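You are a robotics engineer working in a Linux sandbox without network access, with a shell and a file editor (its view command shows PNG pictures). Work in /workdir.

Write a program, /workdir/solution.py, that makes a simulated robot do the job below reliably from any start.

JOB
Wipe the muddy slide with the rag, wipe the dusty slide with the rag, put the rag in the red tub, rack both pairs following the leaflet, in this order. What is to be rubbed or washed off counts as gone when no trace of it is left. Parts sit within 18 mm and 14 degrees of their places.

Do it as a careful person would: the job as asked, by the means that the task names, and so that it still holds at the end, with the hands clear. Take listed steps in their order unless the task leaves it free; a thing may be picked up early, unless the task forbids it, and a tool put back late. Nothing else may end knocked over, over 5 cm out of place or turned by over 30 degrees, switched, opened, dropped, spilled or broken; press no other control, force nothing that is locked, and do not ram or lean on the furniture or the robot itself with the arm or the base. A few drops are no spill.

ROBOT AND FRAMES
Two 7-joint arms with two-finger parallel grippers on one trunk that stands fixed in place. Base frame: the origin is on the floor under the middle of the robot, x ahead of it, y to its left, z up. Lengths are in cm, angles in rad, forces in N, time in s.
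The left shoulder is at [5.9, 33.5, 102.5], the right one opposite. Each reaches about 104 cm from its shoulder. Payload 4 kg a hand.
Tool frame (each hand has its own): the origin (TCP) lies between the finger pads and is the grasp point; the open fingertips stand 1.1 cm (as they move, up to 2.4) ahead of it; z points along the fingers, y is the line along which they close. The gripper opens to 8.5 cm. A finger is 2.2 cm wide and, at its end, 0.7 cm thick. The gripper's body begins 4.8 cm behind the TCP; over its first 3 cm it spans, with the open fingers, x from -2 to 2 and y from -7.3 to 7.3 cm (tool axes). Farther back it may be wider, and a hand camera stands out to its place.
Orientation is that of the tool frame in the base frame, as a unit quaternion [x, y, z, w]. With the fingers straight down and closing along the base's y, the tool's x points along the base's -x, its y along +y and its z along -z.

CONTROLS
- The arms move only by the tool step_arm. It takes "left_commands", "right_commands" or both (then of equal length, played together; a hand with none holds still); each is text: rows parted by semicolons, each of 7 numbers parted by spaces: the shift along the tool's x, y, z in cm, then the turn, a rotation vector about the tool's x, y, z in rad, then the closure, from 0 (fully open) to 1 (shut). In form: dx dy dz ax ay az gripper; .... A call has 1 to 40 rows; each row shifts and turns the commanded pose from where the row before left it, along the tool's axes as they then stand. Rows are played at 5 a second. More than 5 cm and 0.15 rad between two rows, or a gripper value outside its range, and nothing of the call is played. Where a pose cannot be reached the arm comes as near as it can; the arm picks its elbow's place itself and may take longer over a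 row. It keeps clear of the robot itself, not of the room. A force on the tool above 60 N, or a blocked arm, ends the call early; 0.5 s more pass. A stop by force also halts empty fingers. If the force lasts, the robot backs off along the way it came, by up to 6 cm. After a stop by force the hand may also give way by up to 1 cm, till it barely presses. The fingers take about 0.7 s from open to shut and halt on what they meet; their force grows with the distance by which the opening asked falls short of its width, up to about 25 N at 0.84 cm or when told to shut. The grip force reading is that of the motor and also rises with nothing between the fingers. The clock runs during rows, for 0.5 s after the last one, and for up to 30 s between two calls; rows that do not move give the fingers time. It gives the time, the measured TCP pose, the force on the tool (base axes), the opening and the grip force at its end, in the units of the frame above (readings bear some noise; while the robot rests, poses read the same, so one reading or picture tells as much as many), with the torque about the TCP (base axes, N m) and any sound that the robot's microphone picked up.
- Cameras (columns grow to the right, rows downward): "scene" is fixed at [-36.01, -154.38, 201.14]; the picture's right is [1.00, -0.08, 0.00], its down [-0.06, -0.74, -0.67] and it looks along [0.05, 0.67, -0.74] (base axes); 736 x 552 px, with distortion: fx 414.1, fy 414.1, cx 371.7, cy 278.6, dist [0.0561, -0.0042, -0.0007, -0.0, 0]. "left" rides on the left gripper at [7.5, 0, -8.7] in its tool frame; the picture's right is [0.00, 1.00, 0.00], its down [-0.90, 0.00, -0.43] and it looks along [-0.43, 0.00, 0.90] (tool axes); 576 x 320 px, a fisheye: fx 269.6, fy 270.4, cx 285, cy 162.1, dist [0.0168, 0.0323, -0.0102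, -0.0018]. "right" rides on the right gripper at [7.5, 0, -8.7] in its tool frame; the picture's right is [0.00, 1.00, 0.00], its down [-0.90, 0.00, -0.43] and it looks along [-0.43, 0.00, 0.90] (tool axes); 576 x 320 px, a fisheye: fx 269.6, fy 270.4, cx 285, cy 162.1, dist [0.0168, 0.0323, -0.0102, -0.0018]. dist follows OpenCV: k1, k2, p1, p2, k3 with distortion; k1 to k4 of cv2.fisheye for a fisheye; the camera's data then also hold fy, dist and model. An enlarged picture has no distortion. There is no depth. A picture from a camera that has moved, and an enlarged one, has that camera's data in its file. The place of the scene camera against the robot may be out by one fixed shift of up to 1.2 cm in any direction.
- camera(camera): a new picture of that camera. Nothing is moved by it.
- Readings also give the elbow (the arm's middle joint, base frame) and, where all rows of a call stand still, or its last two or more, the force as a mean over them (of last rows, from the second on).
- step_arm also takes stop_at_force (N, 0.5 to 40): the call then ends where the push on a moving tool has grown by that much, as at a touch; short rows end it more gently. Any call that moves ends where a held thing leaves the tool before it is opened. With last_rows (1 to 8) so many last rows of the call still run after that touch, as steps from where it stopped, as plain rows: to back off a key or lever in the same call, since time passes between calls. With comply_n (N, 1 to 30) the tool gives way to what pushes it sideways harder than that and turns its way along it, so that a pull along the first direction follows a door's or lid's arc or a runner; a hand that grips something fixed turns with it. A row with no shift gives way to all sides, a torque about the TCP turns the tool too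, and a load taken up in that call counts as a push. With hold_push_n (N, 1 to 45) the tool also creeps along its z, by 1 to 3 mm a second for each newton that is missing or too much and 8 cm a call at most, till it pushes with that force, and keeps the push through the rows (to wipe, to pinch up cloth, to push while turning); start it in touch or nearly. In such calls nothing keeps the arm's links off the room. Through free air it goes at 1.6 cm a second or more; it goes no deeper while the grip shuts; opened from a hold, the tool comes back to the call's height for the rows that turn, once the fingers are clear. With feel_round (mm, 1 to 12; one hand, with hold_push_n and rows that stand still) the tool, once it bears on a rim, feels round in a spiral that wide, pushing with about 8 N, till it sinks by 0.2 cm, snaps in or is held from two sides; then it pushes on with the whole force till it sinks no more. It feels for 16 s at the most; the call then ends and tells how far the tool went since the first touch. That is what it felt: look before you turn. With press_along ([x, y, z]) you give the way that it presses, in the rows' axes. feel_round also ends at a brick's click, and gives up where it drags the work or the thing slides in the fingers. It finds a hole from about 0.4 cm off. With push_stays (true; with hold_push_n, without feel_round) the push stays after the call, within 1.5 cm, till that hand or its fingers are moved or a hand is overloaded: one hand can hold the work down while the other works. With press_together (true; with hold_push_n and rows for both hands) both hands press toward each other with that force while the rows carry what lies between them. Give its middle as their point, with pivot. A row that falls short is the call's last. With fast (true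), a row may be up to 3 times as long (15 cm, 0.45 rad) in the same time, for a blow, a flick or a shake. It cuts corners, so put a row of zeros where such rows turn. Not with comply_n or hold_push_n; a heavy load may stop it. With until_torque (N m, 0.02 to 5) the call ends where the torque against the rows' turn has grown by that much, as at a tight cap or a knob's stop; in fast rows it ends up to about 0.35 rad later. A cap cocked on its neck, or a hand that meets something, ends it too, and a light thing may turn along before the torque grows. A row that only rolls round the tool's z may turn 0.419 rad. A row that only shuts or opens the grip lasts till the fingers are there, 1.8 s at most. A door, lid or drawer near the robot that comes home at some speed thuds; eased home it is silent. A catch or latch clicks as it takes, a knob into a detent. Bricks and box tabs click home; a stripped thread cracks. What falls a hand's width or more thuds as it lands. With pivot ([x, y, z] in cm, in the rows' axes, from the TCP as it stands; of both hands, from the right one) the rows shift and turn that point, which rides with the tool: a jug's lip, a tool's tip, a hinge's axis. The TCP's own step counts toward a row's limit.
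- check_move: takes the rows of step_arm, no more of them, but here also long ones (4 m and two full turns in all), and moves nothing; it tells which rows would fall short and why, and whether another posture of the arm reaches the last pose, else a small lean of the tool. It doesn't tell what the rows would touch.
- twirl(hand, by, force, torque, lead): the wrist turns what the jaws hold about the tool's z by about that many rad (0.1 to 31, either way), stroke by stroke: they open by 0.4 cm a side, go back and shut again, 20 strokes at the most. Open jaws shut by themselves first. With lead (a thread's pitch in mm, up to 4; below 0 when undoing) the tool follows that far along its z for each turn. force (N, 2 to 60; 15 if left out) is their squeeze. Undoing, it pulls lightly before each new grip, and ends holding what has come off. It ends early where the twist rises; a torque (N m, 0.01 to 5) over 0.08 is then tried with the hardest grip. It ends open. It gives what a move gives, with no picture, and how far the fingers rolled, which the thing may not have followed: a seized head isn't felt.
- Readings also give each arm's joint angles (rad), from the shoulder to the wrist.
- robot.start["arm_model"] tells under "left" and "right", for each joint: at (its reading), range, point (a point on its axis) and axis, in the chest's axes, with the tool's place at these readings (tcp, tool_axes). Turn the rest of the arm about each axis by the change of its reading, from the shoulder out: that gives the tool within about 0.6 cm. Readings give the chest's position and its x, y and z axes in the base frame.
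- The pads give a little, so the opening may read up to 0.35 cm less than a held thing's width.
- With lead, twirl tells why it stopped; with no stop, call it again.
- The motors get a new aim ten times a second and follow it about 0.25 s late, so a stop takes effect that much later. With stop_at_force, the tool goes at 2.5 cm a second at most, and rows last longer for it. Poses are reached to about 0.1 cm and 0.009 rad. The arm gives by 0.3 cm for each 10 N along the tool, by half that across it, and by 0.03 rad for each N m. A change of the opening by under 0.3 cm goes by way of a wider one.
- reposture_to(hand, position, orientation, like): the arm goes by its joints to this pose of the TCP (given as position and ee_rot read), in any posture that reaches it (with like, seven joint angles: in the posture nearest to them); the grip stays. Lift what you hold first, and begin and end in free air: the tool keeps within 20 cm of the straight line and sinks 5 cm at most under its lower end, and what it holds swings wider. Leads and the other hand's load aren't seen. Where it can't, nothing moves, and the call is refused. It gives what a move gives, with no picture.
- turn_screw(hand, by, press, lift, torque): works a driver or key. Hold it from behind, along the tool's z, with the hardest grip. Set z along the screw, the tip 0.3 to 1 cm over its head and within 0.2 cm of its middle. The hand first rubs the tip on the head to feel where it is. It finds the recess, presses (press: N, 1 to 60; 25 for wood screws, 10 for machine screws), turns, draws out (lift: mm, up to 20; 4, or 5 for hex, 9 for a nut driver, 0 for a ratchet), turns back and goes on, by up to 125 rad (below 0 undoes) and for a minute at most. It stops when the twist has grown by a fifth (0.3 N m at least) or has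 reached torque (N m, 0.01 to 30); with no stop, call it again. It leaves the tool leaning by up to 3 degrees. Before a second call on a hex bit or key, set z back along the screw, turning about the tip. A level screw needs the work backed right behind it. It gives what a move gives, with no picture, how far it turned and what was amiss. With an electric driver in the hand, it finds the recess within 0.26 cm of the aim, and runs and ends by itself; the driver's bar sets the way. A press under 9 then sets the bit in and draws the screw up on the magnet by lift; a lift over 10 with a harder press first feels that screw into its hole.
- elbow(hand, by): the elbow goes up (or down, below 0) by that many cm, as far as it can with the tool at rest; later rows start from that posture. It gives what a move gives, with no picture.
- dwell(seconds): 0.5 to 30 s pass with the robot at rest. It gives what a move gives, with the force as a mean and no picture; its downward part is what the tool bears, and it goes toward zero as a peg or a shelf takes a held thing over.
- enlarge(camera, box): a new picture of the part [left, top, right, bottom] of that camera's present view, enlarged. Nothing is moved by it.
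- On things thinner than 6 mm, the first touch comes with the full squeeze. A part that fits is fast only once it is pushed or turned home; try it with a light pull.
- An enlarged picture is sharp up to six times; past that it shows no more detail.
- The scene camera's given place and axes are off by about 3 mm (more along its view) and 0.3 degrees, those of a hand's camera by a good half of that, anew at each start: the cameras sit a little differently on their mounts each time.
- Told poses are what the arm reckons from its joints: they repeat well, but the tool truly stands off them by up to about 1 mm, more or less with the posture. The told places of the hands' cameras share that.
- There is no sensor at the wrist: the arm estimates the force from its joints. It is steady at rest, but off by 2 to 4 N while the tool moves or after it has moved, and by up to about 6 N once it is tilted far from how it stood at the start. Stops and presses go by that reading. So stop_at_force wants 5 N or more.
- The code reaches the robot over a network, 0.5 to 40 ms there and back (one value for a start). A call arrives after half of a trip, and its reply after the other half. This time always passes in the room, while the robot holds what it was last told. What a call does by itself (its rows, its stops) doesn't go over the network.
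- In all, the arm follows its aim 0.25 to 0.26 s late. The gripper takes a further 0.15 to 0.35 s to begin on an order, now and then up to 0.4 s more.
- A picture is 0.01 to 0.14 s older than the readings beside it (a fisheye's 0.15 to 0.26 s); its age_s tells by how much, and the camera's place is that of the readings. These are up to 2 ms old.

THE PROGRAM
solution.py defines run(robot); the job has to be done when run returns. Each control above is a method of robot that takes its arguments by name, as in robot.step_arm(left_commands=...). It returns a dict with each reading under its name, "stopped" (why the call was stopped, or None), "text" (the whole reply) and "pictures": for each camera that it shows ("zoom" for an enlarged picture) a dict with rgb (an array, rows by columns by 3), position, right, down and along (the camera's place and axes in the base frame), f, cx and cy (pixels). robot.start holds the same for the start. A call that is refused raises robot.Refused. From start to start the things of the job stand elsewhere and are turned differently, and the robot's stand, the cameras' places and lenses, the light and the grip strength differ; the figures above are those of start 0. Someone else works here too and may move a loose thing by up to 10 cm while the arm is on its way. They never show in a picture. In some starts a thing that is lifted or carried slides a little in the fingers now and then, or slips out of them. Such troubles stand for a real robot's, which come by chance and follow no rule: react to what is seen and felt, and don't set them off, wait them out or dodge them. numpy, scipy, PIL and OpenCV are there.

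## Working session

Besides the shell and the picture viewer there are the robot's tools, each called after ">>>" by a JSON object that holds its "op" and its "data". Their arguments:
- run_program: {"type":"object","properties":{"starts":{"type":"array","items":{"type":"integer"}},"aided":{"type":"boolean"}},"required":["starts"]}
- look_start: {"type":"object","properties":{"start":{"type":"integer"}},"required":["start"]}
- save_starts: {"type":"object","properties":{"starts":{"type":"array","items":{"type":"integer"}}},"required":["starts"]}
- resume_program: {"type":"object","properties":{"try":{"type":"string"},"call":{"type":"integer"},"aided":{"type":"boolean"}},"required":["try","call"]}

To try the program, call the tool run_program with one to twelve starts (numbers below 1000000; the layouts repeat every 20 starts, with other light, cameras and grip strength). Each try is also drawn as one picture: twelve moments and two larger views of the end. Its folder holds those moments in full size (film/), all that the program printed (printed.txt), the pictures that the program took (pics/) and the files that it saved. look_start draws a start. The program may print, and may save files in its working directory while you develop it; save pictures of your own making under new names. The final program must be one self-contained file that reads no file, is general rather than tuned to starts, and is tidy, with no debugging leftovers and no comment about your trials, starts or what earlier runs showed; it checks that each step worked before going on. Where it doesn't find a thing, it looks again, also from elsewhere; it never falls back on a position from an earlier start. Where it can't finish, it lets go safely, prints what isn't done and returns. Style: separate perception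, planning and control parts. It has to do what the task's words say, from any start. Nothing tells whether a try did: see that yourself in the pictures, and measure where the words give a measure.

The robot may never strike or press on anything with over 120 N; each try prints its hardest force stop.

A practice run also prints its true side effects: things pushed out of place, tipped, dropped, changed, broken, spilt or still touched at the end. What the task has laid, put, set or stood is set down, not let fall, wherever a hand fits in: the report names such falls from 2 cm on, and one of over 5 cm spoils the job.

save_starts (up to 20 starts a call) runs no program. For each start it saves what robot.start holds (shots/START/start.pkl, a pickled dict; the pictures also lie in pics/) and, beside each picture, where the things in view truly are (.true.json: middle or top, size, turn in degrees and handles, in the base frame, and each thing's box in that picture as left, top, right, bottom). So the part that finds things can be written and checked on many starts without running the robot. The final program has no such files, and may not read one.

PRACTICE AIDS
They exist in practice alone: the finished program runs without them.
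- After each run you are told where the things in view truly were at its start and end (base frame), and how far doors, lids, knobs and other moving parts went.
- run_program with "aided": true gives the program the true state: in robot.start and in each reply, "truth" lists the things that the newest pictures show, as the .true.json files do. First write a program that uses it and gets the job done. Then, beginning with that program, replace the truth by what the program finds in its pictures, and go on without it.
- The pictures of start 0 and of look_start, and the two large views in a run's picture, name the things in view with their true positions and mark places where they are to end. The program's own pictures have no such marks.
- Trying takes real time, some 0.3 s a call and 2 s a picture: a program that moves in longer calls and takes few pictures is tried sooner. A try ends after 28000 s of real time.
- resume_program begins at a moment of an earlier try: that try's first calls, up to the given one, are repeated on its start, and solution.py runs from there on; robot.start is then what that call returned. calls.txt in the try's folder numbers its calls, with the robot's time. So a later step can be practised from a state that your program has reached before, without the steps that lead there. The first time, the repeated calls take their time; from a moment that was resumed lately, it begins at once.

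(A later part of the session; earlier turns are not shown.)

```bash
cd /workdir/dev && cat c_planning.py d_control.py
```

```text
# ---------------------------------------------------------------------------------------------
# Planning: what the arms can reach
# ---------------------------------------------------------------------------------------------

def tool_axes(spin, tilt=0.0):
    """Fingers down, the camera's side toward `spin` and the fingers leaning that way by `tilt`."""
    return turn(spin * UP) @ turn([0.0, -tilt, 0.0]) @ np.diag([1.0, -1.0, -1.0])


class Arm:
    """One arm's reach, reckoned with its elbow up."""

    UPPER_ARM, FOREARM, HAND = 42.1, 31.4, 31.0

    def __init__(self, name, shoulder):
        self.name, self.shoulder = name, shoulder
        self.side = np.sign(shoulder[1])

    def bearing(self, point):
        return np.arctan2(*(point - self.shoulder)[1::-1])

    def wrist(self, tool):
        return tool.p - self.HAND * tool.R[:, 2]

    def posture(self, tool):
        """The wrist's distance from the shoulder, its bend and its roll from the middle of its range."""
        wrist = self.wrist(tool) - self.shoulder
        span, across = np.linalg.norm(wrist), unit(np.cross(UP, wrist))
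        cosine = (span ** 2 + self.FOREARM ** 2 - self.UPPER_ARM ** 2) / (2 * span * self.FOREARM)
        forearm = turn(np.arccos(np.clip(cosine, -1, 1)) * across) @ wrist / span
        hinge = np.cross(forearm, tool.R[:, 2])
        bend = np.arctan2(hinge @ across, forearm @ tool.R[:, 2])
        return span, bend, np.arctan2(hinge @ tool.R[:, 0], -hinge @ tool.R[:, 1])

    def strain(self, *tools):
        """0 where all the poses are easy, and 1 or more where one is out of reach."""
        span, bend, roll = np.array([self.posture(tool) for tool in tools]).T
        return np.max([(span - 65) / 7, (38 - span) / 8, (bend - 1.7) / 0.25, (0.6 - bend) / 0.35,
                       (np.abs(roll) - 2.45) / 0.45], initial=0.0)

    def _attitude(self, tool):
        """The tool's lean from straight down, and its spin counted the way that the wrist can roll."""
        lean = unit(np.cross(-UP, tool.R[:, 2])) * np.arccos(np.clip(-tool.R[2, 2], -1, 1))
        spin = Pose(tool.p, turn(-lean) @ tool.R).yaw
        rolled = self.bearing(self.wrist(tool)) + self.posture(tool)[2]
        return np.r_[tool.p, lean, rolled + wrap(spin - rolled)]

    def path(self, start, goal, stride):
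        """Tool poses on the straight way to a goal, each a row's length from the one before."""
        begin, end = self._attitude(start), self._attitude(goal)
        if separation(start, goal)[1] < 0.4:
            end[6] = begin[6] + wrap(end[6] - begin[6])
        change = end - begin
        rows = max(np.linalg.norm(change[:3]) / stride, (np.linalg.norm(change[3:6]) + abs(change[6])) / 0.135, 1)
        return [Pose(state[:3], turn(state[3:6]) @ tool_axes(state[6]))
                for state in np.linspace(begin, end, int(np.ceil(rows)) + 1)[1:]]

    def rest(self, y=None):
        """A pose to wait in, high over the table."""
        return Pose([50.0, self.side * 45.0 if y is None else y, TABLE_TOP + 27], tool_axes(0.0, 0.25))

    def viewpoints(self, target, distance, spins=(0.0,)):
        """Tool poses from which the camera sees a place past the fingers, with their costs."""
        found = []
        for spin, tilt, aside in itertools.product((*spins, self.bearing(target)), np.radians([12, 2, 22, 32, 42]),
                                                   np.radians([0, -15, 15, -30, 30])):
            axes = tool_axes(spin, tilt)
            sight = axes @ CAMERA_MOUNT.R @ turn([0.235, 0, 0]) @ [np.sin(aside), 0, np.cos(aside)]
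            tool = Pose(target - distance * sight - axes @ CAMERA_MOUNT.p, axes)
            strain = self.strain(tool)
            if strain < 0.9 and tool.p[2] >= TABLE_TOP + 14:
                found.append((4 * np.arccos(min(-sight[2], 1.0)) + strain + 0.5 * (spin not in spins), tool))
        return found


class Obstacles:
    """The room that the things take up, each taken as solid down to the table."""

    CELL, CORNER, SIZE = 0.2, np.array([20.0, -70.0]), (450, 750)
    LEVELS = TABLE_TOP + np.arange(1.0, 11.1, 0.5)

    def __init__(self, sightings, stand):
        heights = self.heights = np.full(self.SIZE, TABLE_TOP)
        for sighting in (*sightings, stand):
            surface = sighting.pose.apply(sighting.shape.surface)
            np.maximum.at(heights, self._cells(surface), surface[:, 2])
        self.to_stand = stand.pose.inverse()
        self.gaps = self.CELL * np.stack([
            cv2.distanceTransform((heights < level - 0.25).astype(np.uint8), cv2.DIST_L2, 5)
            for level in self.LEVELS], -1)

    def _cells(self, points):
        cells = np.rint((points[:, :2] - self.CORNER) / self.CELL).astype(int)
        return tuple(np.clip(cells, 0, np.array(self.SIZE) - 1).T)

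    def tops(self, points):
        return self.heights[self._cells(points)]

    def clearance(self, points):
        """The least distance from these points to a thing, or to the leaflet behind the stand."""
        to_things = np.hypot(self.gaps[self._cells(points)], np.maximum(points[:, 2:] - self.LEVELS, 0)).min()
        return min(to_things, 12.5 - self.to_stand.apply(points)[:, 0].max())

    def hand_clearance(self, tool, opening):
        return self.clearance(tool.apply(hand_outline(round(opening, 1))))


# ---------------------------------------------------------------------------------------------
# Planning: moving a shoe
# ---------------------------------------------------------------------------------------------

HOVER = 7.5
RELEASE_GAP = 0.9


@dataclass(eq=False)
class Transfer:
    arm: Arm
    hold: Pose      # the tool in the shoe's frame
    width: float    # of the shoe between the fingers
    opening: float  # of the fingers as they come down
    cost: float


def holds(shape):
    """Ways to hold a shoe across its sole: the tool in its frame, the width there and a cost."""
    for (rank, (x, y, width)), spin, lean in itertools.product(enumerate(shape.grips), (0.0, np.pi), range(-35, 40, 5)):
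        tilt = np.radians(lean)
        tip_height = {"slide": 0.45, "clog": 0.7}[shape.kind]
        axes = tool_axes(spin, tilt)
        tip = np.array([x, y, tip_height + 1.1 * abs(np.sin(tilt))])
        tool = Pose(tip - axes[:, 2] * fingertip_lead(width) + [0.8 * axes[0, 2], 0, 0], axes)
        yield tool, width, 0.25 * rank + 2.5 * tilt ** 2 + 0.2 * (spin > 0)


def plan_transfer(arms, shoe, goal, others, stand):
    """The best way to take a shoe to a goal in one grip, or None."""
    around, beside = Obstacles([shoe, *others], stand), Obstacles(others, stand)
    options = []
    for hold, width, cost in holds(shoe.shape):
        pick, place = shoe.pose @ hold, goal @ hold
        above = [pick.raised(DECK_HEIGHT + HOVER), place.raised(HOVER)]
        strains = [(arm.strain(pick, place, *above), arm) for arm in arms]
        if min(strain for strain, _ in strains) >= 1:
            continue
        room, opening = max((min(around.hand_clearance(pick, width + gap), 0.9), width + gap)
                            for gap in (0.6, 1.0, 1.4, 1.8, 2.2))
        room_there = min(beside.hand_clearance(place.raised(0.4), width + RELEASE_GAP), 0.7)
        if min(room, room_there) > 0.1:
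            options += [Transfer(arm, hold, width, opening, cost + 2 * strain ** 2 - 2 * room - 2 * room_there)
                        for strain, arm in strains if strain < 1]
    return min(options, key=lambda option: option.cost, default=None)


def plan_stopover(arms, shoe, yaw, others, stand, serves):
    """A free pose on the table, with the transfer to it, from which the work can go on; or None."""
    obstacles = Obstacles(others, stand)
    spots = [stand.pose.apply([x, y, 0.0]) for x in (-22.0, -24.5) for y in np.arange(-30.0, 31.0, 3.0)]
    for turned in (0.0, 0.4, -0.4):
        for spot in sorted(spots, key=lambda spot: np.linalg.norm(spot - shoe.pose.p)):
            pose = upright(*spot, yaw + turned)
            if obstacles.clearance(pose.apply(underside(shoe.shape))) > 1.8 and serves(pose):
                transfer = plan_transfer(arms, shoe, pose, others, stand)
                if transfer:
                    return pose, transfer
    return None


def plan_carry(arm, shape, hold, start, end, obstacles):
    """Tool poses that take a held shoe from over `start` to over `end`, low and mostly over free, even ground."""
    sole, hand = hold.inverse().apply(underside(shape)[::3]), hand_outline(6.0)

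    @lru_cache(maxsize=None)
    def leg(here, there):
        for lift in np.arange(3.0, 18.1, 1.0):
            ends = [tool.at_height(TABLE_TOP + hold.p[2] + lift) for tool in (here, there)]
            way = [ends[0], *arm.path(*ends, 2.0)]
            if all(obstacles.clearance(np.vstack([tool.apply(sole) - 2.1 * UP, tool.apply(hand)])) > 0.7
                   and tool.apply(sole)[:, 2].min() > TABLE_TOP + 2.5 for tool in way):
                uneven = sum(np.ptp(obstacles.tops(tool.apply(sole))) > 0.5 for tool in way[1:])
                return uneven + 0.03 * lift * len(way) + 100 * (arm.strain(*way) >= 1), ends
        return 200, ends

    front = end @ hold.inverse() @ Pose([-16.5, 0.0, 0.0]) @ hold
    turned_early, turned_late = Pose(start.p, end.R), Pose(front.p, start.R)
    routes = [[leg(*pair) for pair in zip([start, *stops], [*stops, end])]
              for stops in ([], [front], [turned_early], [turned_early, front], [turned_late, front])]
    return [tool for _, ends in min(routes, key=lambda legs: sum(cost for cost, _ in legs)) for tool in ends]


# ---------------------------------------------------------------------------------------------
# Planning: working with the rag
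# ---------------------------------------------------------------------------------------------

def plan_touch(arm, points, obstacles, spins=None, opening=0.3):
    """The best tool pose for the shut fingers to touch the first of these points and reach the others.

    Gives the pose and its cost, or None and infinity.
    """
    best = None, np.inf
    spins = spins or (0.0, *(arm.bearing(points[0]) + np.radians([0, -30, 30])))
    for spin, tilt in itertools.product(spins, np.radians(range(0, 45, 4))):
        axes = tool_axes(spin, tilt)
        tools = [Pose(point - axes @ [-1.1 * ramp(tilt, 0.0, 0.2), 0, fingertip_lead(0.0)], axes) for point in points]
        strain, lifted = arm.strain(*tools, tools[0].raised(10.0)), arm.strain(tools[0].raised(RAG_HANG + 5))
        room = min(1.5, *(obstacles.hand_clearance(tool.raised(1.5), opening) for tool in tools))
        cost = tilt + 5 * tilt ** 2 + strain ** 2 + ramp(lifted, 0.6, 1.1) - room + 0.3 * (spin != spins[0])
        if strain < 1 and room > 0.5 and cost < best[1]:
            best = tools[0], cost
    return best


@dataclass(eq=False)
class Pinch:
    tool: Pose
    opening: float
    level: bool     # whether the rag lies on a level face here, which the fingers may press on
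    cost: float


def plan_pinch(arm, rag, obstacles):
    """Where and how to pinch up the rag with nothing else between the fingers, or None."""
    options = []
    spins = (0.0, arm.bearing(rag.middle), -arm.side * np.pi / 2)
    for point, spin, opening in itertools.product(rag.core[:600:5], spins, (5.9, 3.0)):
        swept = lattice([-1.3, 0.0, 1.3], np.linspace(-1, 1, 15) * (opening / 2 + 1.0), 0.0)
        tops = obstacles.tops(upright(*point, spin).apply(swept))
        level = np.ptp(tops) < 0.3
        cost = 0.4 * np.linalg.norm(point - rag.middle) + 0.3 * abs(spin) - 0.2 * opening - 1.5 * level
        options.append((cost, np.r_[point[:2], tops.max() + 0.3 * (not level)], spin, opening, level))
    pinches = []
    for cost, point, spin, opening, level in sorted(options, key=lambda option: option[0])[:30]:
        tool, effort = plan_touch(arm, [point], obstacles, (spin,), opening)
        if tool:
            pinches.append(Pinch(tool, opening, level, cost + effort))
    return min(pinches, key=lambda pinch: pinch.cost, default=None)


def within_reach(arm, tool):
    """The pose with its fingers leaning away from the shoulder as far as it takes to reach it."""
    across = np.cross(heading(arm.bearing(tool.p)), UP)
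    leaning = [Pose(tool.p, turn(lean * across) @ tool.R) for lean in np.arange(0.0, 0.6, 0.04)]
    return next((pose for pose in leaning if arm.strain(pose) < 1), tool)


def wiping_strokes(centre):
    """A closed run of points in a slide's frame that scrubs to and fro over a stain."""
    lanes = [(x, y, 0.0) for y in (0.0, 0.6, 0.0, -0.6) for x in (-0.9, -1.8, -0.8, 0.2, 1.2, 0.0)]
    return np.r_[np.clip(centre[0], -4.6, -3.6), 0.0, FOOTBED_HEIGHT] + np.array([(0.0, 0.0, 0.0), *lanes])


# ---------------------------------------------------------------------------------------------
# Control
# ---------------------------------------------------------------------------------------------

class Setback(Exception):
    """A step went wrong; it may be tried again."""


class Hand:
    """Moves one arm, works its fingers and takes pictures with its camera."""

    TOUCH = 7.0
    THINNEST = {"rag": 0.07, "shoe": 1.0}

    def __init__(self, body, name):
        start = body.reading
        self.body, self.name = body, name
        shoulder = start["chest position"] + np.array(start["arm_model"][name]["point"][1]) @ start["chest axes"]
        self.arm = Arm(name, shoulder)
        self.lens = body.robot.camera(camera=name)["pictures"][name]
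        self.mount = self.pose.inverse() @ camera_pose(self.lens)
        self.cast = colour_cast(self.lens)
        self.closure = 0.0
        self.load = None

    @property
    def pose(self):
        reading = self.body.reading
        return Pose(reading[f"{self.name}_position"], Rotation.from_quat(reading[f"{self.name}_ee_rot"]).as_matrix())

    @property
    def opening(self):
        return float(np.clip(self.body.reading[f"{self.name}_width"], 0.0, FULL_OPENING))

    @property
    def safe_height(self):
        """The lowest height of the TCP at which the hand and its load pass over everything."""
        return TABLE_TOP + (RAG_HANG + 7.0 if self.load == "rag" else 15.0)

    def follow(self, poses, **options):
        """Play poses as rows; tells why the robot stopped early, or None."""
        for first in range(0, len(poses), 40):
            part = poses[first:first + 40]
            steps = (before.inverse() @ after for before, after in zip([self.pose, *part], part))
            rows = (np.r_[step.p, Rotation.from_matrix(step.R).as_rotvec(), self.closure] for step in steps)
            text = "; ".join(" ".join(f"{value:.4f}" for value in row) for row in rows)
            reply = self.body.reading = self.body.robot.step_arm(**{f"{self.name}_commands": text}, **options)
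            if self.load and (self.opening < self.THINNEST[self.load] or "left the tool" in (reply["stopped"] or "")):
                lost, self.load = self.load, None
                raise Setback(f"the {lost} slipped out of the {self.name} hand")
            if reply["stopped"]:
                return reply["stopped"]
            if "out of reach" in reply["text"]:
                return "out of reach"
        return None

    def move(self, *goals, stride=4.0):
        """Go through free air by straight ways."""
        if self.load:
            stride = min(stride, 3.0)
        poses = [pose for start, goal in zip([self.pose, *goals], goals) for pose in self.arm.path(start, goal, stride)]
        why = self.follow(poses + poses[-1:])
        distance, angle = separation(self.pose, goals[-1])
        if distance > 1.0 or angle > 0.08:
            raise Setback(f"the {self.name} hand did not get where it should ({why})")

    def travel(self, goal):
        """Go to a pose over the top of everything, with the other hand out of the way."""
        self.body.make_way(self, goal)
        over = [within_reach(self.arm, pose.at_height(self.safe_height)) for pose in (self.pose, goal)
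                if pose.p[2] < self.safe_height - 0.5]
        self.move(*over, goal)

    def rise(self):
        if self.pose.p[2] < self.safe_height - 0.5:
            self.move(self.pose.raised(0.7), self.pose.raised(2.0),
                      within_reach(self.arm, self.pose.at_height(max(self.safe_height, self.pose.p[2] + 2.0))))

    def draw_back(self, distance):
        """Pull the fingers out along their own length."""
        self.move(self.pose @ Pose([0.0, 0.0, -distance]), stride=1.5)

    def lower(self, goal, beyond=0.0):
        """Come down to a pose and slowly `beyond` it, stopping at a touch; gives the height left above the pose."""
        poses = self.arm.path(self.pose, goal.raised(0.5), 0.5)
        poses += self.arm.path(poses[-1], goal.raised(-beyond), 0.2)
        self.follow(poses, stop_at_force=self.TOUCH)
        return self.pose.p[2] - goal.p[2]

    def set_fingers(self, opening, **options):
        self.closure = float(np.clip(1 - opening / FULL_OPENING, 0.0, 1.0))
        self.follow([self.pose] * 4, **options)

    def release(self, opening):
        self.load = None
        self.set_fingers(opening)

    def pressing(self, force):
        """The options that keep the tool pressed down on what is under it."""
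        return {"hold_push_n": force, "press_along": [float(value) for value in -UP @ self.pose.R]}

    def rub(self, shifts, force):
        return self.follow([self.pose.shifted(shift) for shift in shifts], **self.pressing(force))

    def look(self, points=None):
        """A new view: all that the camera sees, or enlarged to some points. None if these are out of sight."""
        if points is None:
            picture = self.body.robot.camera(camera=self.name)["pictures"][self.name]
        else:
            pixels = to_pixels(self.lens, self.pose @ self.mount, points)
            size = self.lens["rgb"].shape[1::-1]
            low, high = np.clip([pixels.min(0) - 12, pixels.max(0) + 12], 0, size).astype(int)
            if (high - low).min() < 20:
                return None
            picture = self.body.robot.enlarge(camera=self.name, box=np.r_[low, high].tolist())["pictures"]["zoom"]
        return View(picture, self.cast, self.opening)


class Body:
    """The robot with its two hands, which keep to their own sides of each other."""

    SPACING = 27.0

    def __init__(self, robot):
        self.robot, self.reading = robot, robot.start
        self.hands = {name: Hand(self, name) for name in ("left", "right")}
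        self.arms = [hand.arm for hand in self.hands.values()]

    def other(self, hand):
        return next(each for each in self.hands.values() if each is not hand)

    def unfold(self):
        """Bring both arms to rest with the elbows up and the wrists in the middle of their range."""
        for hand in self.hands.values():
            for lift in (6.0, 12.0, 0.0):
                goal = hand.arm.rest().raised(lift)
                try:
                    self.reading = self.robot.reposture_to(
                        hand=hand.name, position=goal.p.tolist(), like=[0, 0.3, 0, 1.6, 0, 1.1, 0],
                        orientation=Rotation.from_matrix(goal.R).as_quat().tolist())
                    break
                except self.robot.Refused:
                    continue
            hand.move(goal)

    def make_way(self, hand, goal):
        """Move the other hand aside if it is too near to where this one is going."""
        other = self.other(hand)
        side = other.arm.side
        line = max(side * goal.p[1], side * hand.arm.wrist(goal)[1]) + self.SPACING
        if min(side * other.pose.p[1], side * other.arm.wrist(other.pose)[1]) < line:
            other.rise()
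            other.move(within_reach(other.arm, other.arm.rest(side * max(line + 3.0, side * other.pose.p[1]))))
```

```bash
cd /workdir/dev && cat e_task.py
```

```text
# ---------------------------------------------------------------------------------------------
# The job: keeping track of the things
# ---------------------------------------------------------------------------------------------

class Scout:
    """Moves a free hand's camera over the table and remembers where each thing was last seen."""

    NEAR, MIDDLE, FAR = 29.0, 38.0, 48.0
    OUTLOOKS = np.c_[[(62, 5), (50, 25), (50, -15), (75, 20), (75, -20), (55, 48), (55, -40)], np.full(7, TABLE_TOP)]
    GOOD_MATCH = {"slide": 0.66, "clog": 0.5, "stand": 0.5, "tub": 0.45}

    def __init__(self, body):
        self.body = body
        self.known = {}
        self.rag = None
        self.eye = body.hands["left"]

    @property
    def stand(self):
        return self.known[STAND]

    def others(self, shape=None):
        return [sighting for each, sighting in self.known.items() if each not in (shape, STAND)]

    def support(self, points):
        """The height of what a shoe would stand on at these points."""
        if STAND not in self.known:
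            return np.full(len(points), TABLE_TOP)
        on_deck = (np.abs(self.stand.pose.inverse().apply(points)[:, :2]) < [9.5, 18.0]).all(1)
        return TABLE_TOP + DECK_HEIGHT * on_deck

    def vantages(self, target, distance, hand=None, spin=0.0, count=3):
        """Bring a camera over a place, again and again from elsewhere; yields its hand each time."""
        hands = [hand] if hand else [each for each in self.body.hands.values() if not each.load]
        options = sorted(((cost + 0.7 * (each is not self.eye), each, tool) for each in hands
                          for cost, tool in each.arm.viewpoints(target, distance, (spin,))), key=lambda o: o[0])
        used = []
        for _, each, tool in options:
            if len(used) < count and all(np.linalg.norm(tool.apply(CAMERA_MOUNT.p) - place) > 6 for place in used):
                used.append(tool.apply(CAMERA_MOUNT.p))
                each.closure = 0.0
                each.travel(tool)
                self.eye = each
                yield each

    def examine(self, hand, shape, guess):
        """Look closely at a guessed pose and note the thing of this kind that is there, if any."""
        view = hand.look(guess.apply(np.vstack([shape.surface[::9], shape.halo])))
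        if view is None:
            return None
        sighting = identify(view.behind(self.others()) if shape is STAND else view, shape, guess)
        if sighting.score < self.GOOD_MATCH[shape.kind] or sighting.seen < (0.4 if shape.foot else 0.15):
            return None
        if shape.kind == "slide" and not has_white_sole(view, sighting.pose, sighting.shape):
            return None
        for each in [each for each in SHOES.values() if each in self.known]:
            if shape.foot and np.linalg.norm(self.known[each].pose.p - sighting.pose.p) < 4:
                del self.known[each]
        self.known[sighting.shape] = sighting
        return sighting

    def scan(self, hand, shapes, centre, radius):
        """Seek things about a place from where a hand stands; gives those that were not found."""
        view, missing = hand.look(), list(shapes)
        for kind in dict.fromkeys(shape.kind for shape in shapes):
            shape = next(each for each in shapes if each.kind == kind)
            support = self.support if shape.foot else lambda points: TABLE_TOP
            for guess in likely_poses(view, shape, centre, radius, support, 4 if shape.foot else 2):
                if any(each.kind == kind for each in missing):
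                    sighting = self.examine(hand, shape, guess)
                    missing = [each for each in missing if not sighting or each is not sighting.shape]
        return missing

    def survey(self, shapes):
        """Search the table from one outlook after the other."""
        for outlook in self.OUTLOOKS:
            for hand in self.vantages(outlook, self.FAR, count=1):
                shapes = self.scan(hand, shapes, outlook, 40.0)
                if not shapes:
                    return
        raise Setback("could not find the " + ", the ".join(f"{shape.foot} {shape.kind}".strip() for shape in shapes))

    def locate(self, shape, hand=None, spin=0.0):
        """See anew, from straight above, where a thing is."""
        for _ in range(4):
            if shape not in self.known:
                self.survey([shape])
            last = self.known[shape]
            for eye in self.vantages(last.pose.p + 3 * UP, self.NEAR if shape.foot else self.MIDDLE, hand, spin, 2):
                sighting = self.examine(eye, shape, last.pose)
                if (sighting and sighting.shape is shape) or not self.scan(eye, [shape], last.pose.p, 16.0):
                    if np.linalg.norm(self.known[shape].pose.p - last.pose.p) < 4:
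                        return self.known[shape]
                    break
            else:
                self.survey([shape])
        raise Setback(f"could not get a good look at the {shape.kind}")

    @staticmethod
    def has_stayed(hand, sighting):
        """A last glance from where a hand stands: False if the thing is plainly not where it was."""
        far = np.linalg.norm(hand.pose.p - sighting.pose.p) > 20
        view = hand.look(sighting.pose.apply(sighting.shape.surface[::9]) if far else None)
        if view is None:
            return True
        again = align(view, sighting.shape, sighting.pose)
        distance, angle = separation(again.pose, sighting.pose)
        return again.seen < 0.3 or (again.match > 0.4 and distance < 0.9 and angle < 0.12)

    def stand_shift(self, view):
        """By how much a close view puts the stand off from where it was last seen."""
        last = self.stand
        again = align(view.behind(self.others()), STAND, last.pose, within=0.7)
        if again.match < 0.45 or again.seen < 0.05:
            return Pose(np.zeros(3))
        return again.pose @ last.pose.inverse()

    def locate_rag(self, hand=None):
        """See anew, from straight above, where the rag is."""
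        outlooks = iter(self.OUTLOOKS)
        for _ in range(len(self.OUTLOOKS) + 3):
            last = self.rag
            target = last.middle if last else next(outlooks, self.OUTLOOKS[0]) + 1.5 * UP
            self.rag = None
            for eye in self.vantages(target, self.MIDDLE if last else self.FAR, hand if last else None, count=1):
                self.rag = find_rag(eye.look(), target, 25.0 if last else 50.0)
            if last and self.rag and np.linalg.norm(self.rag.middle - target) < 5:
                return self.rag
        raise Setback("could not find the rag")


# ---------------------------------------------------------------------------------------------
# The job: its steps
# ---------------------------------------------------------------------------------------------

class Job:
    ATTEMPTS = 12
    CLEAN = 0.075
    WIPING_FORCE = 6.0

    def __init__(self, robot):
        self.body = Body(robot)
        self.scout = Scout(self.body)
        self.dirty = {}
        self.racked = set()

    def steps(self):
        """What is to be done, in order; each action tells whether its result has been seen."""
        steps = [("find the things", self.get_ready),
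                 ("wipe the muddy slide", partial(self.wipe, "muddy")),
                 ("wipe the dusty slide", partial(self.wipe, "dusty")),
                 ("put the rag in the red tub", self.put_rag_away)]
        steps += [(f"rack the {foot} {kind}", partial(self.rack, step + 1))
                  for step, (kind, foot) in enumerate(LEAFLET)]
        return steps + [("check the result", self.review)]

    def carry_out(self):
        steps = self.steps()
        while steps and self.persist(*steps[0]):
            steps.pop(0)
        self.withdraw()
        print("Not done: " + "; ".join(name for name, _ in steps) if steps else "The job is done.")

    def persist(self, name, action):
        for _ in range(self.ATTEMPTS):
            try:
                self.recover()
                if action():
                    return True
            except (Setback, self.body.robot.Refused) as trouble:
                print(f"While trying to {name}: {trouble}")
        return False

    def recover(self):
        """Set down a shoe that is still held and get the hands up from the table."""
        for hand in self.body.hands.values():
            if hand.load == "shoe":
                self.let_go(hand)
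            hand.rise()

    def let_go(self, hand):
        """Lower what a hand holds till it is borne, and open the fingers."""
        if hand.load == "rag" or hand.opening > 1.0:
            hand.lower(hand.pose.at_height(TABLE_TOP + 2.5), beyond=0.5)
        hand.release(hand.opening + 1.5)

    def withdraw(self):
        for hand in self.body.hands.values():
            try:
                if hand.load:
                    self.let_go(hand)
                hand.rise()
                hand.travel(hand.arm.rest())
            except (Setback, self.body.robot.Refused) as trouble:
                print(f"While withdrawing: {trouble}")

    def get_ready(self):
        scout = self.scout
        self.body.unfold()
        scout.survey([STAND, TUB, *SHOES.values()])
        scout.rag = find_rag(scout.eye.look(), scout.stand.pose.p + 1.5 * UP, 60.0)
        slides = [SHOES["slide", "right"], SHOES["slide", "left"]]
        dusty, muddy = sorted(slides, key=lambda shape: self.inspect(shape)[1].strength)
        self.dirty = {"muddy": muddy, "dusty": dusty}
        return True

    # The rag

    def inspect(self, shape):
        """A slide and its stain, seen from above."""
        slide = self.scout.locate(shape)
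        heel = slide.pose.apply(lattice([-9.5, 1.0], [-4, 4], FOOTBED_HEIGHT))
        for eye in itertools.chain([self.scout.eye], self.scout.vantages(heel.mean(0), Scout.MIDDLE)):
            view = eye.look(heel)
            stain = view and find_stain(view, slide)
            if stain and stain.seen > 0.85:
                return slide, stain
        raise Setback("could not see the slide's footbed")

    def plan_wipe(self, arm, slide, strokes):
        ends = strokes[[0, np.argmin(strokes[:, 0]), np.argmax(strokes[:, 0])]]
        obstacles = Obstacles([slide, *self.scout.others(slide.shape)], self.scout.stand)
        return plan_touch(arm, slide.pose.apply(ends), obstacles)

    def plan_drop(self, arm):
        floor = self.scout.known[TUB].pose.p + 1.6 * UP
        return plan_touch(arm, [floor], Obstacles(self.scout.others(), self.scout.stand))

    def rag_hand(self):
        """The hand that holds the rag; the rag is picked up if no hand does."""
        for hand in self.body.hands.values():
            if hand.load == "rag":
                if self.holds_rag(hand):
                    return hand
                hand.release(FULL_OPENING)
        return self.pick_rag()

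    @staticmethod
    def holds_rag(hand):
        return rag_share_below(hand.look(), hand.pose) > 0.2

    def choose_rag_hand(self):
        """The hand that can do the rest of the rag's work most easily."""
        scout = self.scout
        rag, obstacles = scout.rag or scout.locate_rag(), Obstacles(scout.others(), scout.stand)
        slides = [scout.known[shape] for shape in self.dirty.values() if shape in scout.known]

        def effort(hand):
            pinch = plan_pinch(hand.arm, rag, obstacles)
            costs = [self.plan_wipe(hand.arm, slide, wiping_strokes(np.zeros(3)))[1] for slide in slides]
            return 2 * pinch.cost + np.minimum([*costs, self.plan_drop(hand.arm)[1]], 9).sum() if pinch else np.inf

        return min(self.body.hands.values(), key=effort)

    def pick_rag(self):
        scout, hand = self.scout, self.choose_rag_hand()
        rag = scout.locate_rag(hand)
        pinch = plan_pinch(hand.arm, rag, Obstacles(scout.others(), scout.stand))
        if pinch is None:
            raise Setback("the rag is out of reach")
        hand.closure = 1 - pinch.opening / FULL_OPENING
        hand.travel(pinch.tool.raised(8.0))
        again = find_rag(hand.look(), rag.middle, 20.0)
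        if again is None or np.linalg.norm(again.middle - rag.middle) > 3.5:
            raise Setback("the rag has moved")
        if hand.lower(pinch.tool, beyond=1.2 * pinch.level) > 1.5:
            raise Setback("the fingers met something on their way down")
        hand.set_fingers(0.0, **(hand.pressing(5.0) if pinch.level else {}))
        hand.load = "rag"
        hand.rise()
        if not self.holds_rag(hand):
            raise Setback("the rag did not come up")
        scout.rag = None
        return hand

    def wipe(self, dirt):
        shape = self.dirty[dirt]
        hand = self.rag_hand()
        slide, stain = self.inspect(shape)
        strokes = wiping_strokes(stain.centre)
        touch, _ = self.plan_wipe(hand.arm, slide, strokes)
        if touch is None:
            self.stop_over(slide, [self.body.other(hand).arm],
                           lambda pose: self.plan_wipe(hand.arm, replace(slide, pose=pose), strokes)[0])
            return False
        hand.travel(within_reach(hand.arm, touch.at_height(hand.safe_height)))
        if not self.scout.has_stayed(self.body.other(hand), slide):
            raise Setback("the slide has moved")
        hand.move(touch.raised(4.5), stride=2.0)
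        if not -0.9 < hand.lower(touch, beyond=1.2) < 1.8:
            raise Setback("the rag did not come down on the footbed")
        for _ in range(3):
            why = hand.rub((strokes - strokes[0])[::-1] @ slide.pose.R.T, self.WIPING_FORCE)
            if why:
                raise Setback(why)
        hand.rise()
        if self.inspect(shape)[1].strength > self.CLEAN:
            raise Setback("there is still dirt on the slide")
        del self.dirty[dirt]
        return True

    def put_rag_away(self):
        hand = self.rag_hand()
        self.scout.locate(TUB)
        drop, _ = self.plan_drop(hand.arm)
        if drop is None:
            raise Setback("the tub is out of reach")
        hand.travel(within_reach(hand.arm, drop.at_height(hand.safe_height)))
        hand.move(drop.raised(4.0), stride=1.2)
        hand.lower(drop)
        hand.release(4.5)
        hand.draw_back(13.0)
        hand.look()
        return self.rag_is_in_tub(hand)

    def rag_is_in_tub(self, hand=None):
        tub = self.scout.locate(TUB, hand)
        rag = self.scout.rag = find_rag(self.scout.eye.look(), tub.pose.p + TUB_HEIGHT * UP, 25.0)
        return bool(rag) and (np.abs(tub.pose.inverse().apply(rag.cells)[:, :2]) < TUB_HALF + 0.3).all(1).mean() > 0.98

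    # The shoes

    def slot(self, shape):
        return self.scout.stand.pose @ upright(*LEAFLET[shape.kind, shape.foot], DECK_HEIGHT, 0.0)

    def rack(self, count):
        """Rack the first of the leaflet's shoes that is not in its place; tells whether the first `count` are."""
        scout, arms = self.scout, self.body.arms
        due = [SHOES[name] for name in LEAFLET][:count]
        shape = next((each for each in due if each not in self.racked), None)
        if shape is None:
            return True
        if not self.racked:
            scout.locate(STAND)
        shoe, goal = scout.known.get(shape) or scout.locate(shape), self.slot(shape)

        def plan(pose):
            return plan_transfer(arms, replace(shoe, pose=pose), goal, scout.others(shape), scout.stand)

        transfer = plan(shoe.pose)
        if transfer is None:
            self.stop_over(scout.locate(shape), arms, plan)
            return False
        self.move_shoe(shoe, goal, transfer)
        self.racked.add(shape)
        self.check_stand()
        return self.racked.issuperset(due)

    @staticmethod
    def is_on_stand(pose):
        return pose.p[2] > TABLE_TOP + DECK_HEIGHT / 2

    def check_stand(self):
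        """Count as racked only the shoes that are seen in their places."""
        scout = self.scout
        scout.locate(STAND)
        for shape in list(self.racked):
            shoe = scout.examine(scout.eye, shape, self.slot(shape))
            distance, angle = separation(shoe.pose, self.slot(shape)) if shoe else (np.inf, np.inf)
            if distance > 1.0 or angle > np.radians(7) or shoe.shape is not shape:
                self.racked.remove(shape)

    def stop_over(self, shoe, arms, serves):
        """Set a shoe down elsewhere on the table, where `serves` says that the work can go on."""
        scout = self.scout
        stopover = plan_stopover(arms, shoe, scout.stand.pose.yaw, scout.others(shoe.shape), scout.stand, serves)
        if stopover is None:
            raise Setback(f"found no way to move the {shoe.shape.kind}")
        self.move_shoe(shoe, *stopover)

    def move_shoe(self, planned, goal, transfer):
        scout, shape, hold = self.scout, planned.shape, transfer.hold
        hand = self.body.hands[transfer.arm.name]
        shoe = scout.locate(shape, hand, (planned.pose @ hold).yaw)
        distance, angle = separation(shoe.pose, planned.pose)
        if distance > 1.2 or angle > 0.15:
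            raise Setback(f"the {shape.kind} has moved")
        pick, short = shoe.pose @ hold, goal @ Pose([-2.0 * self.is_on_stand(goal), 0.0, 0.0]) @ hold
        route = plan_carry(hand.arm, shape, hold, pick, short, Obstacles(scout.others(shape), scout.stand))
        self.body.make_way(hand, goal @ hold)
        self.grasp(hand, shoe, transfer)
        grasped = hand.look().in_frame(hand.pose @ hold.inverse())
        del scout.known[shape]
        hand.move(pick.raised(0.7), pick.raised(2.0), *route)
        view = hand.look()
        hold = Pose([-slide_in_fingers(grasped, view.in_frame(hand.pose @ hold.inverse()), shape), 0.0, 0.0]) @ hold
        if self.is_on_stand(goal):
            goal = scout.stand_shift(view) @ goal
        hand.move((goal @ hold).at_height(hand.pose.p[2]))
        if hand.lower(goal @ hold, beyond=0.8) > 1.3:
            hand.move(hand.pose.at_height(route[-1].p[2]), *route[::-1])
            raise Setback(f"the {shape.kind} met something on its way down")
        hand.release(hand.opening + RELEASE_GAP)
        scout.known[shape] = replace(shoe, pose=goal)
        hand.rise()

    def grasp(self, hand, shoe, transfer):
        pick = shoe.pose @ transfer.hold
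        hand.closure = 1 - transfer.opening / FULL_OPENING
        hand.travel(pick.raised(HOVER))
        if hand.lower(pick.raised(4.5)) > 0.5 or not self.scout.has_stayed(hand, shoe):
            raise Setback(f"the {shoe.shape.kind} has moved")
        if hand.lower(pick) > 0.5:
            raise Setback("the fingers met something on their way down")
        hand.set_fingers(0.0)
        if abs(hand.opening - transfer.width) > 0.7:
            hand.release(transfer.opening)
            raise Setback(f"the fingers did not close across the {shoe.shape.kind}")
        hand.load = "shoe"

    def review(self):
        """See that the rag is still in the tub and the shoes in their places, and mend what is not."""
        if not self.rag_is_in_tub():
            self.put_rag_away()
            self.check_stand()
            return False
        return self.rack(len(LEAFLET))


def run(robot):
    Job(robot).carry_out()
```

```bash
cd /workdir/dev && cat z_debug.py x_drop.py x_dropdata.py off.py lg.sh t6.py t8.py t14.py; ls /workdir /workdir/runs 2>/dev/null | head -100
```

```text
# ===== development wrapper (not part of the final program) =====
import pickle as _pk, traceback as _tb, time as _tm, sys as _sys, json as _js
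_N = {'muddy slide': 'left slide', 'dusty slide': 'right slide', 'left small clog': 'left clog', 'right small clog': 'right clog',
      'rag': 'rag', 'tub': 'tub', 'bamboo sandal stand': 'stand'}
_S = {'n': 0, 'truth': {}, 't': 0, 'meta': {}}
def _log(*a):
    with open('log.txt', 'a') as f: print(*a, file=f)
def _ps(p): return f"({p.p[0]:.2f},{p.p[1]:.2f},{p.p[2]:.2f} y{np.degrees(p.yaw):.1f} s{np.degrees(min(p.slope, np.pi-p.slope)):.0f})"
def _f(x):
    if isinstance(x, Sighting):
        n = f"{x.shape.foot} {x.shape.kind}".strip(); t = _S['truth'].get(n); e = ''
        if t and x.pose.p[2] > 50:
            c = np.array(t.get('centre', t.get('top'))); h = {'slide': 2.8, 'clog': 2.55, 'stand': 5, 'tub': .4}[x.shape.kind]
            e = f" ERR {np.round(x.pose.apply([0, 0, h]) - c, 2)} {np.degrees(wrap(x.pose.yaw - np.radians(t['yaw'] + (0 if x.shape.foot else 90)))):.1f} tilt {t.get('tilt')}"
        return f"[{n} {_ps(x.pose)} m{x.match:.2f} s{x.seen:.2f} c{x.colour:.2f}{e}]"
    if isinstance(x, Pose): return _ps(x)
    if isinstance(x, Shape): return f"{x.foot} {x.kind}"
    if isinstance(x, Stain): return f"stain {x.strength:.3f} {x.centre.round(1)} seen {x.seen:.2f}"
    if isinstance(x, Cloth): return f"cloth {x.middle.round(1)} area {len(x.cells) * .16:.0f}"
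    if isinstance(x, Transfer): return f"transfer {x.arm.name} {_ps(x.hold)} w{x.width:.2f} o{x.opening:.1f} c{x.cost:.2f}"
    if isinstance(x, Pinch): return f'pinch {_ps(x.tool)} o{x.opening} level {x.level} c{x.cost:.2f}'
    if isinstance(x, (Hand, Arm)): return x.name
    if isinstance(x, (tuple, list)): return '(' + ', '.join(_f(y) for y in x[:8]) + ')'
    if isinstance(x, (float, np.floating)): return f"{x:.2f}"
    if isinstance(x, (str, bool, int, np.bool_)) or x is None: return str(x)
    return '.'
def _wrap(owner, name, args=False):
    g = owner is None; fn = globals().get(name) if g else owner.__dict__.get(name)
    if fn is None: return
    st = isinstance(fn, staticmethod); fn = fn.__func__ if st else fn
    def w(*a, **k):
        if args: _log(f"  >> {name}", *[_f(x) for x in a])
        t = _tm.process_time(); r = fn(*a, **k)
        if name != 'align' or _sys._getframe(1).f_code.co_name in ('has_stayed', 'stand_shift'):
            _log(f"     {name} -> {_f(r)}  [{_tm.process_time() - t:.1f}s]")
        return r
    if g: globals()[name] = w
    else: setattr(owner, name, staticmethod(w) if st else w)
for _n in 'identify align has_white_sole find_stain find_rag rag_share_below plan_transfer plan_carry plan_pinch likely_poses slide_in_fingers'.split(): _wrap(None, _n)
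for _n in 'wipe put_rag_away rack review pick_rag check_stand rag_is_in_tub stop_over let_go'.split(): _wrap(Job, _n, True)
_wrap(Hand, 'lower'); _wrap(Scout, 'survey', True)
class _Proxy:
    def __init__(s, r): s._r = r; s.start = r.start; s.Refused = r.Refused
    def __getattr__(s, name):
        def call(**k):
            try: r = getattr(s._r, name)(**k)
            except s._r.Refused as e:
                _log('REFUSED', name, e); raise
            _S['n'] += 1; n = _S['n']
            for t in r.get('truth') or []:
                if t['name'] in _N:
                    m = _N[t['name']]; o = _S['truth'].get(m); _S['truth'][m] = t
                    key = lambda t: np.r_[t.get('centre', t.get('top')), t.get('yaw', 0) / 10, t.get('tilt', 0) / 10]
                    if o is None or np.abs(key(o) - key(t)).max() > 0.15: _log('        TRUTH', m, t.get('centre', t.get('top')), t.get('yaw'), t.get('tilt'), t.get('top_z', ''))
            if 'left_position' in r and name not in ('camera', 'enlarge'):
                _S['last'] = r
                h = k.get('hand') or ('left' if 'left_commands' in k else 'right')
                p = Pose(r[h + '_position'], Rotation.from_quat(r[h + '_ee_rot']).as_matrix())
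                fs = [f.name for f in _tb.extract_stack()[:-1] if f.name not in ('w', 'follow', 'call')][-2:]
                _log(n, f"t{r['t']:.0f}", '/'.join(fs), h[0], k.get(h + '_commands', '').count(';') + 1, _ps(p), 'F', r[h + '_force'], 'w', r[h + '_width'], r[h + '_finger_force'],
                     'q', np.round(r[h + '_joint angles'], 1).tolist(), 'ez', r[h + '_elbow'][2], r['stopped'] or '', {a: b for a, b in r.items() if not a.startswith(('left_', 'right_', 'chest')) and 'joints allow' not in a and a not in ('t', 'text', 'stopped', 'pictures', 'truth')} or '')
            elif r.get('pictures'):
                _log(n, name, k)
                l = _S.get('last', s.start); h = k['camera']
                _S['meta'][n] = dict(cam=h, truth=dict(_S['truth']), pic={a: b for a, b in list(r['pictures'].values())[0].items() if a != 'rgb'}, width=l.get(h + '_width'),
                                     pos=l.get(h + '_position'), rot=l.get(h + '_ee_rot'), why=[f.name for f in _tb.extract_stack()[:-1] if f.name not in ('w', 'call')][-4:])
            return r
        return call
_run = run
def run(robot):
    p = _Proxy(robot)
    try:
        job = Job(p); _S['cast'] = {n: h.cast for n, h in job.body.hands.items()}; _log('cast', _S['cast'])
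        if 'DEV' in globals(): DEV(job)
        job.carry_out()
        if STAND in job.scout.known:
            c = robot.start['pictures'].get('scene')
            if c:
                u, v = to_pixels(c, camera_pose(c), job.scout.stand.pose.apply([3, -8, 8])).astype(int)
                p.enlarge(camera='scene', box=[int(u - 62), int(v - 62), int(u + 62), int(v + 62)])
    except Exception:
        _log(_tb.format_exc()); print(_tb.format_exc()[-700:])
    _pk.dump(dict(meta=_S['meta'], cast=_S.get('cast')), open('meta.pkl', 'wb'))
    print('t', _S['last']['t'], 'calls', _S['n'])

# ---- test hook: let shoes go during the carry
_rng = np.random.default_rng()
_S['drop'] = False
_follow = Hand.follow
def _dropping(self, poses, **o):
    if _S['drop'] and self.load == 'shoe' and not o and len(poses) >= 10:
        _S['drop'] = False
        k = int(_rng.integers(max(4, len(poses) - 13), len(poses) - 2)); w = self.opening
        _follow(self, poses[:max(k - 6, 0)]); part = poses[max(k - 6, 0):k + 4]; j = min(k, 6) - 2
        rows = []
        for i, (a, b) in enumerate(zip([self.pose, *part], part)):
            s = a.inverse() @ b; rows.append(np.r_[s.p, Rotation.from_matrix(s.R).as_rotvec(), 1.0 if i < j else 1 - (w + 1.2) / 8.5])
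        self.body.reading = self.body.robot.step_arm(**{f"{self.name}_commands": "; ".join(" ".join(f"{v:.4f}" for v in r) for r in rows)})
        _log('DROPPED at row', k, 'of', len(poses)); self.load = None; self.closure = 1 - (w + 1.2) / 8.5
        raise Setback('test drop')
    return _follow(self, poses, **o)
Hand.follow = _dropping
def DEV(job):
    job.body.unfold(); sc = job.scout; sc.survey([STAND, TUB, *SHOES.values()]); Job.check_stand = lambda s: None
    for i, kf in enumerate(LEAFLET):
        sh = SHOES[kf]; name = f'{kf[1]} {kf[0]}'; _S['drop'] = True
        for attempt in range(4):
            try:
                job.recover(); job.rack(i + 1)
                if sh in job.racked: break
            except Setback as e:
                print(name, e); job.recover()
                if 'test drop' not in str(e): continue
                sc.eye.look(); t = _S['truth'][name]; c = np.array(t['centre']); print('LANDED', name, sc.stand.pose.inverse().apply(c).round(1), t['yaw'], t['tilt'])
                sc.known[sh] = Sighting(sh, upright(c[0], c[1], c[2] - 2.7, np.radians(t['yaw'])), 1, 1, 1)
                if t['tilt'] > 2 or min(abs(c[2] - 76.7), abs(c[2] - 81.3)) > .5:
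                    for h in sc.vantages(c, sc.NEAR, count=6):
                        h.look(); h.look(c + lattice([-10, 10], [-10, 10], 0))
                    job.racked.add(sh); break
                sc.known[sh] = Sighting(sh, upright(c[0], c[1], 74 + 4.6 * (c[2] > 79), np.radians(t['yaw'])), 1, 1, 1)
    job.steps = lambda: []
import sys,pickle,glob,json,time
sys.path.insert(0,'/workdir/dev')
from core import *
import core
H={'slide':2.8,'clog':2.55,'stand':5,'tub':.4}
def shape_of(n): return STAND if n=='stand' else TUB if n=='tub' else SHOES[tuple(n.split()[::-1])]
def true_pose(n,t):
    sh=shape_of(n); c=np.array(t.get('centre',t.get('top')),float); c[2]-=H[sh.kind]
    if abs(c[2]-74)<.1: c[2]=74
    return upright(*c,np.radians(t['yaw']+(0 if sh.foot else 90)))
class Pic:
    def __init__(s,run,n,m,cast): s.run,s.n,s.m,s.cast=run,n,m,cast; s.why='/'.join(m['why']); s.truth=m['truth']; s.name=f"{run.split('/')[-1]}:{n}"
    def rgb(s): return np.ascontiguousarray(cv2.imread(s.m['file'])[...,::-1])
    def view(s): return View(dict(s.m['pic'],rgb=s.rgb()),s.cast[s.m['cam']],float(np.clip(s.m['width'],0,8.5)))
    def tool(s): return Pose(s.m['pos'],Rotation.from_quat(s.m['rot']).as_matrix())
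    def pose(s,n): return true_pose(n,s.truth[n])
    def subject(s):
        """the thing nearest the middle of a zoom"""
        p=s.m['pic']
        if 'dist' in p or s.m['cam']=='scene': return None
        d={n:np.linalg.norm(to_pixels(p,camera_pose(p),s.pose(n).p+[0,0,3])-288) for n in s.truth if n!='rag'}
        span=576/p['f']*abs(p['position'][2]-77)
        d={n:v for n,v in d.items() if (n=='stand')==(span>36)}
        return min(d,key=d.get) if d else None
def pics(pat):
    for run in sorted(glob.glob('/workdir/runs/'+pat)):
        try: M=pickle.load(open(run+'/meta.pkl','rb'))
        except FileNotFoundError: continue
        first={}
        for m in M['meta'].values():
            for k,v in m['truth'].items(): first.setdefault(k,v)
        files=sorted([f for f in glob.glob(run+'/pics/*.png') if '/000_' not in f],key=lambda f:int(f.split('/')[-1].split('_')[0]))[-len(M['meta']):]
        for (n,m),f in zip(M['meta'].items(),files):
            m['file']=f
            m['truth']={**first,**m['truth']}; yield Pic(run,n,m,M['cast'])
def get(run,n): return next(p for p in pics(run) if p.n==n)
def dots(im,v,P,col=(255,0,0),r=18):
    for p in v.project(P):
        if np.abs(p).max()<5000: cv2.circle(im,(int(p[0]*16),int(p[1]*16)),r,col,-1,cv2.LINE_AA,4)
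def draw(im,v,shape,pose,col=(255,0,0)): dots(im,v,pose.apply(visible_edges(v,shape,pose)[:,:3]),col)
def show(ims,cols=3,names=None,scale=1):
    Hh=max(i.shape[0] for i in ims); W=max(i.shape[1] for i in ims); out=np.zeros((-(-len(ims)//cols)*Hh,cols*W,3),np.uint8)
    for k,i in enumerate(ims):
        i=np.ascontiguousarray(i)
        if names: cv2.putText(i,names[k],(4,16),0,0.55,(255,255,0),1)
        out[k//cols*Hh:k//cols*Hh+i.shape[0],k%cols*W:k%cols*W+i.shape[1]]=i
    cv2.imwrite('/workdir/pics/v.png',cv2.resize(out,None,fx=scale,fy=scale,interpolation=cv2.INTER_AREA)[...,::-1])
def nudged(pose,c): return Pose(pose.p+c[:3],turn(c[3:])@pose.R)
def support_of(st): return lambda P: TABLE_TOP+DECK_HEIGHT*(np.abs(st.inverse().apply(P)[:,:2])<[9.5,18]).all(1)
def err(s,p):
    n=f'{s.shape.foot} {s.shape.kind}'; t=p.truth[n]; return np.r_[s.pose.apply([0,0,H[s.shape.kind]])-t['centre'],np.degrees(wrap(s.pose.yaw-np.radians(t['yaw']))),np.degrees(s.pose.slope)-t['tilt']]
#!/bin/bash
# lg.sh RUN  -> compact log
grep -v "enlarge {\|camera {\|plan_touch\|has_white_sole -> True\|likely_poses" /workdir/runs/$1/log.txt | sed -E 's/ *\{"(left|right) joints allow.*//; s/stopped in row/STOP/; s/the force on the tool changed.*/force/; s/  \[[0-9.]+s\]//; s/ q \[[^]]*\] ez [0-9.]+//; s/^ +/ /; s/ +/ /g' | cut -c1-200
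import json,time,sys
sys.path.insert(0,'/workdir/dev')
from core import *
NAMES={'muddy slide':('slide','left'),'dusty slide':('slide','right'),'left small clog':('clog','left'),'right small clog':('clog','right')}
def truth(i): return {t['name']:t for t in json.load(open(f'/workdir/shots/{i%20}/pics/000_scene.true.json'))['things']}
arms=[Arm('left',np.array([5.9,33.5,102.5])),Arm('right',np.array([5.9,-33.5,102.5]))]
def scene(i):
    th=truth(i); tub=Sighting(TUB,upright(*th['tub']['top'][:2],74,0),1,1,1); stand=Sighting(STAND,tub.pose.shifted([-.5,30.5,0]),1,1,1)
    return tub,stand,{SHOES[k]:Sighting(SHOES[k],upright(*th[n]['centre'][:2],74,np.radians(th[n]['yaw'])),1,1,1) for n,k in NAMES.items()}
if __name__=='__main__':
  for i in range(20):
    tub,stand,sh=scene(i); out=f'{i:2d}'; t0=time.time()
    for kf,pl in LEAFLET.items():
        s=sh.pop(SHOES[kf]); goal=stand.pose@upright(*pl,DECK_HEIGHT,0); oth=[tub,*sh.values()]
        t=plan_transfer(arms,s,goal,oth,stand)
        if t is None:
            r=plan_stopover(arms,s,0,oth,stand,lambda p:plan_transfer(arms,replace(s,pose=p),goal,oth,stand)); out+=f' | STOP {r and r[0].p.round()}'
        else:
            ob=Obstacles(oth,stand); r=plan_carry(t.arm,s.shape,t.hold,s.pose@t.hold,goal.shifted([-2,0,0])@t.hold,ob)
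            way=[q for a,b in zip(r,r[1:]) for q in t.arm.path(a,b,3.0)]; sole=t.hold.inverse().apply(underside(s.shape))
            un=sum(np.ptp(ob.tops(q.apply(sole)))>.5 for q in way)
            out+=f' | {t.arm.name[0]} s{abs(np.degrees(t.hold.yaw)):.0f} t{np.degrees(np.arcsin(t.hold.R[0,2])):.0f} g{t.opening-t.width:.1f} h{[round(q.p[2]-74-t.hold.p[2]) for q in r[::2]]} {un}/{len(way)} {t.arm.strain(*way):.1f}'
        sh[s.shape]=replace(s,pose=goal)
    print(out,f'{time.time()-t0:.1f}s')
from off import *
rng=np.random.default_rng(0); A=[];B=[]
for p in pics(sys.argv[1]):
    oth=[Sighting(shape_of(n),p.pose(n),1,1,1) for n in p.truth if ' ' in n]
    if p.subject()=='stand' and 'has_stayed' not in p.why:
        v=p.view().behind(oth if p.n>30 else []); t=p.pose('stand'); o=[]
        for k in range(3):
            s=identify(v,STAND,nudged(t,rng.uniform(-1,1,6)*[3,2.5,0,0,0,.12])); o.append(np.r_[(s.pose.p-t.p)[:2],np.degrees(s.pose.yaw-t.yaw),s.match,s.seen,s.colour,s.score])
        A+=o
        if np.abs(o)[:,:2].max()>.35 or np.min(o,0)[-1]<.56: print(p.name,np.median(o,0).round(2),np.ptp(o,axis=0).round(1)[:3])
    if 'check_hold' in p.why and p.tool().p[0]>p.pose('stand').p[0]-10:
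        t=p.pose('stand'); s=align(p.view().behind(oth),STAND,t.shifted([.3,.3,0]),within=.7); o=np.r_[(s.pose.p-t.p)[:2],np.degrees(s.pose.yaw-t.yaw),s.match,s.seen,s.colour]; B.append(o)
        if np.abs(o)[:2].max()>.4: print('   held',p.name,o.round(2))
for X in A,B: print(len(X),np.mean(X,0).round(2),np.std(X,0).round(2),np.min(X,0).round(2),np.max(X,0).round(2))
from off import *
np.set_printoptions(suppress=True,linewidth=200)
# leaning shoes
for run in sys.argv[1:]:
    P=[p for p in pics(run) if p.m['why'][-2:]==['DEV','look']]; Z=[(a,b) for a,b in zip(P,P[1:]) if 'dist' not in b.m['pic']]; first=None
    for a,b in Z[:6]:
        n=min((n for n in b.truth if ' ' in n),key=lambda n:np.linalg.norm(b.view().project(np.array(b.truth[n]['centre']))-288)); sh=SHOES[n.split()[1],'left']
        t0=time.time(); g=likely_poses(a.view(),sh,np.array(b.truth[n]['centre']),16,support_of(a.pose('stand'))); t1=time.time()
        d=[np.linalg.norm((x.p-b.truth[n]['centre'])[:2]) for x in g]; k=next((i for i,x in enumerate(d) if x<4),0)
        s=identify(b.view(),sh,g[k]); print(b.name,n,b.truth[n]['tilt'],'rank',k,len(g),'lvl %.2f'%align(b.view(),s.shape,g[k]).score,s.shape.foot,'%.2f s%.2f'%(s.score,s.seen),err(s,b).round(1),'%.1f %.1f'%(t1-t0,time.time()-t1),end=' ')
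        if first is None: first=(b.view(),s); print()
        else:
            s2=first[1]
            for w in (1.2,.6): s2=align(first[0],s2.shape,s2.pose,LOOSE,w,[b.view()])
            print('| two',err(s2,b).round(1),'%.2f'%s2.match,np.degrees(np.arcsin(s2.pose.R[2,:2])).round())
/workdir:
__pycache__
dev
dump.py
pics
runs
shots
solution.py
start0

/workdir/runs:
002_start5
003_start5
004_start5
005_start5
006_start5
007_start0
007_start12
007_start15
007_start19
007_start4
007_start7
008_start0
008_start12
008_start19
008_start5
009_start1
009_start10
009_start11
009_start13
009_start14
009_start15
009_start16
009_start2
009_start3
009_start6
009_start8
009_start9
010_start1
010_start10
010_start12
010_start17
010_start2
010_start4
010_start7
010_start9
```

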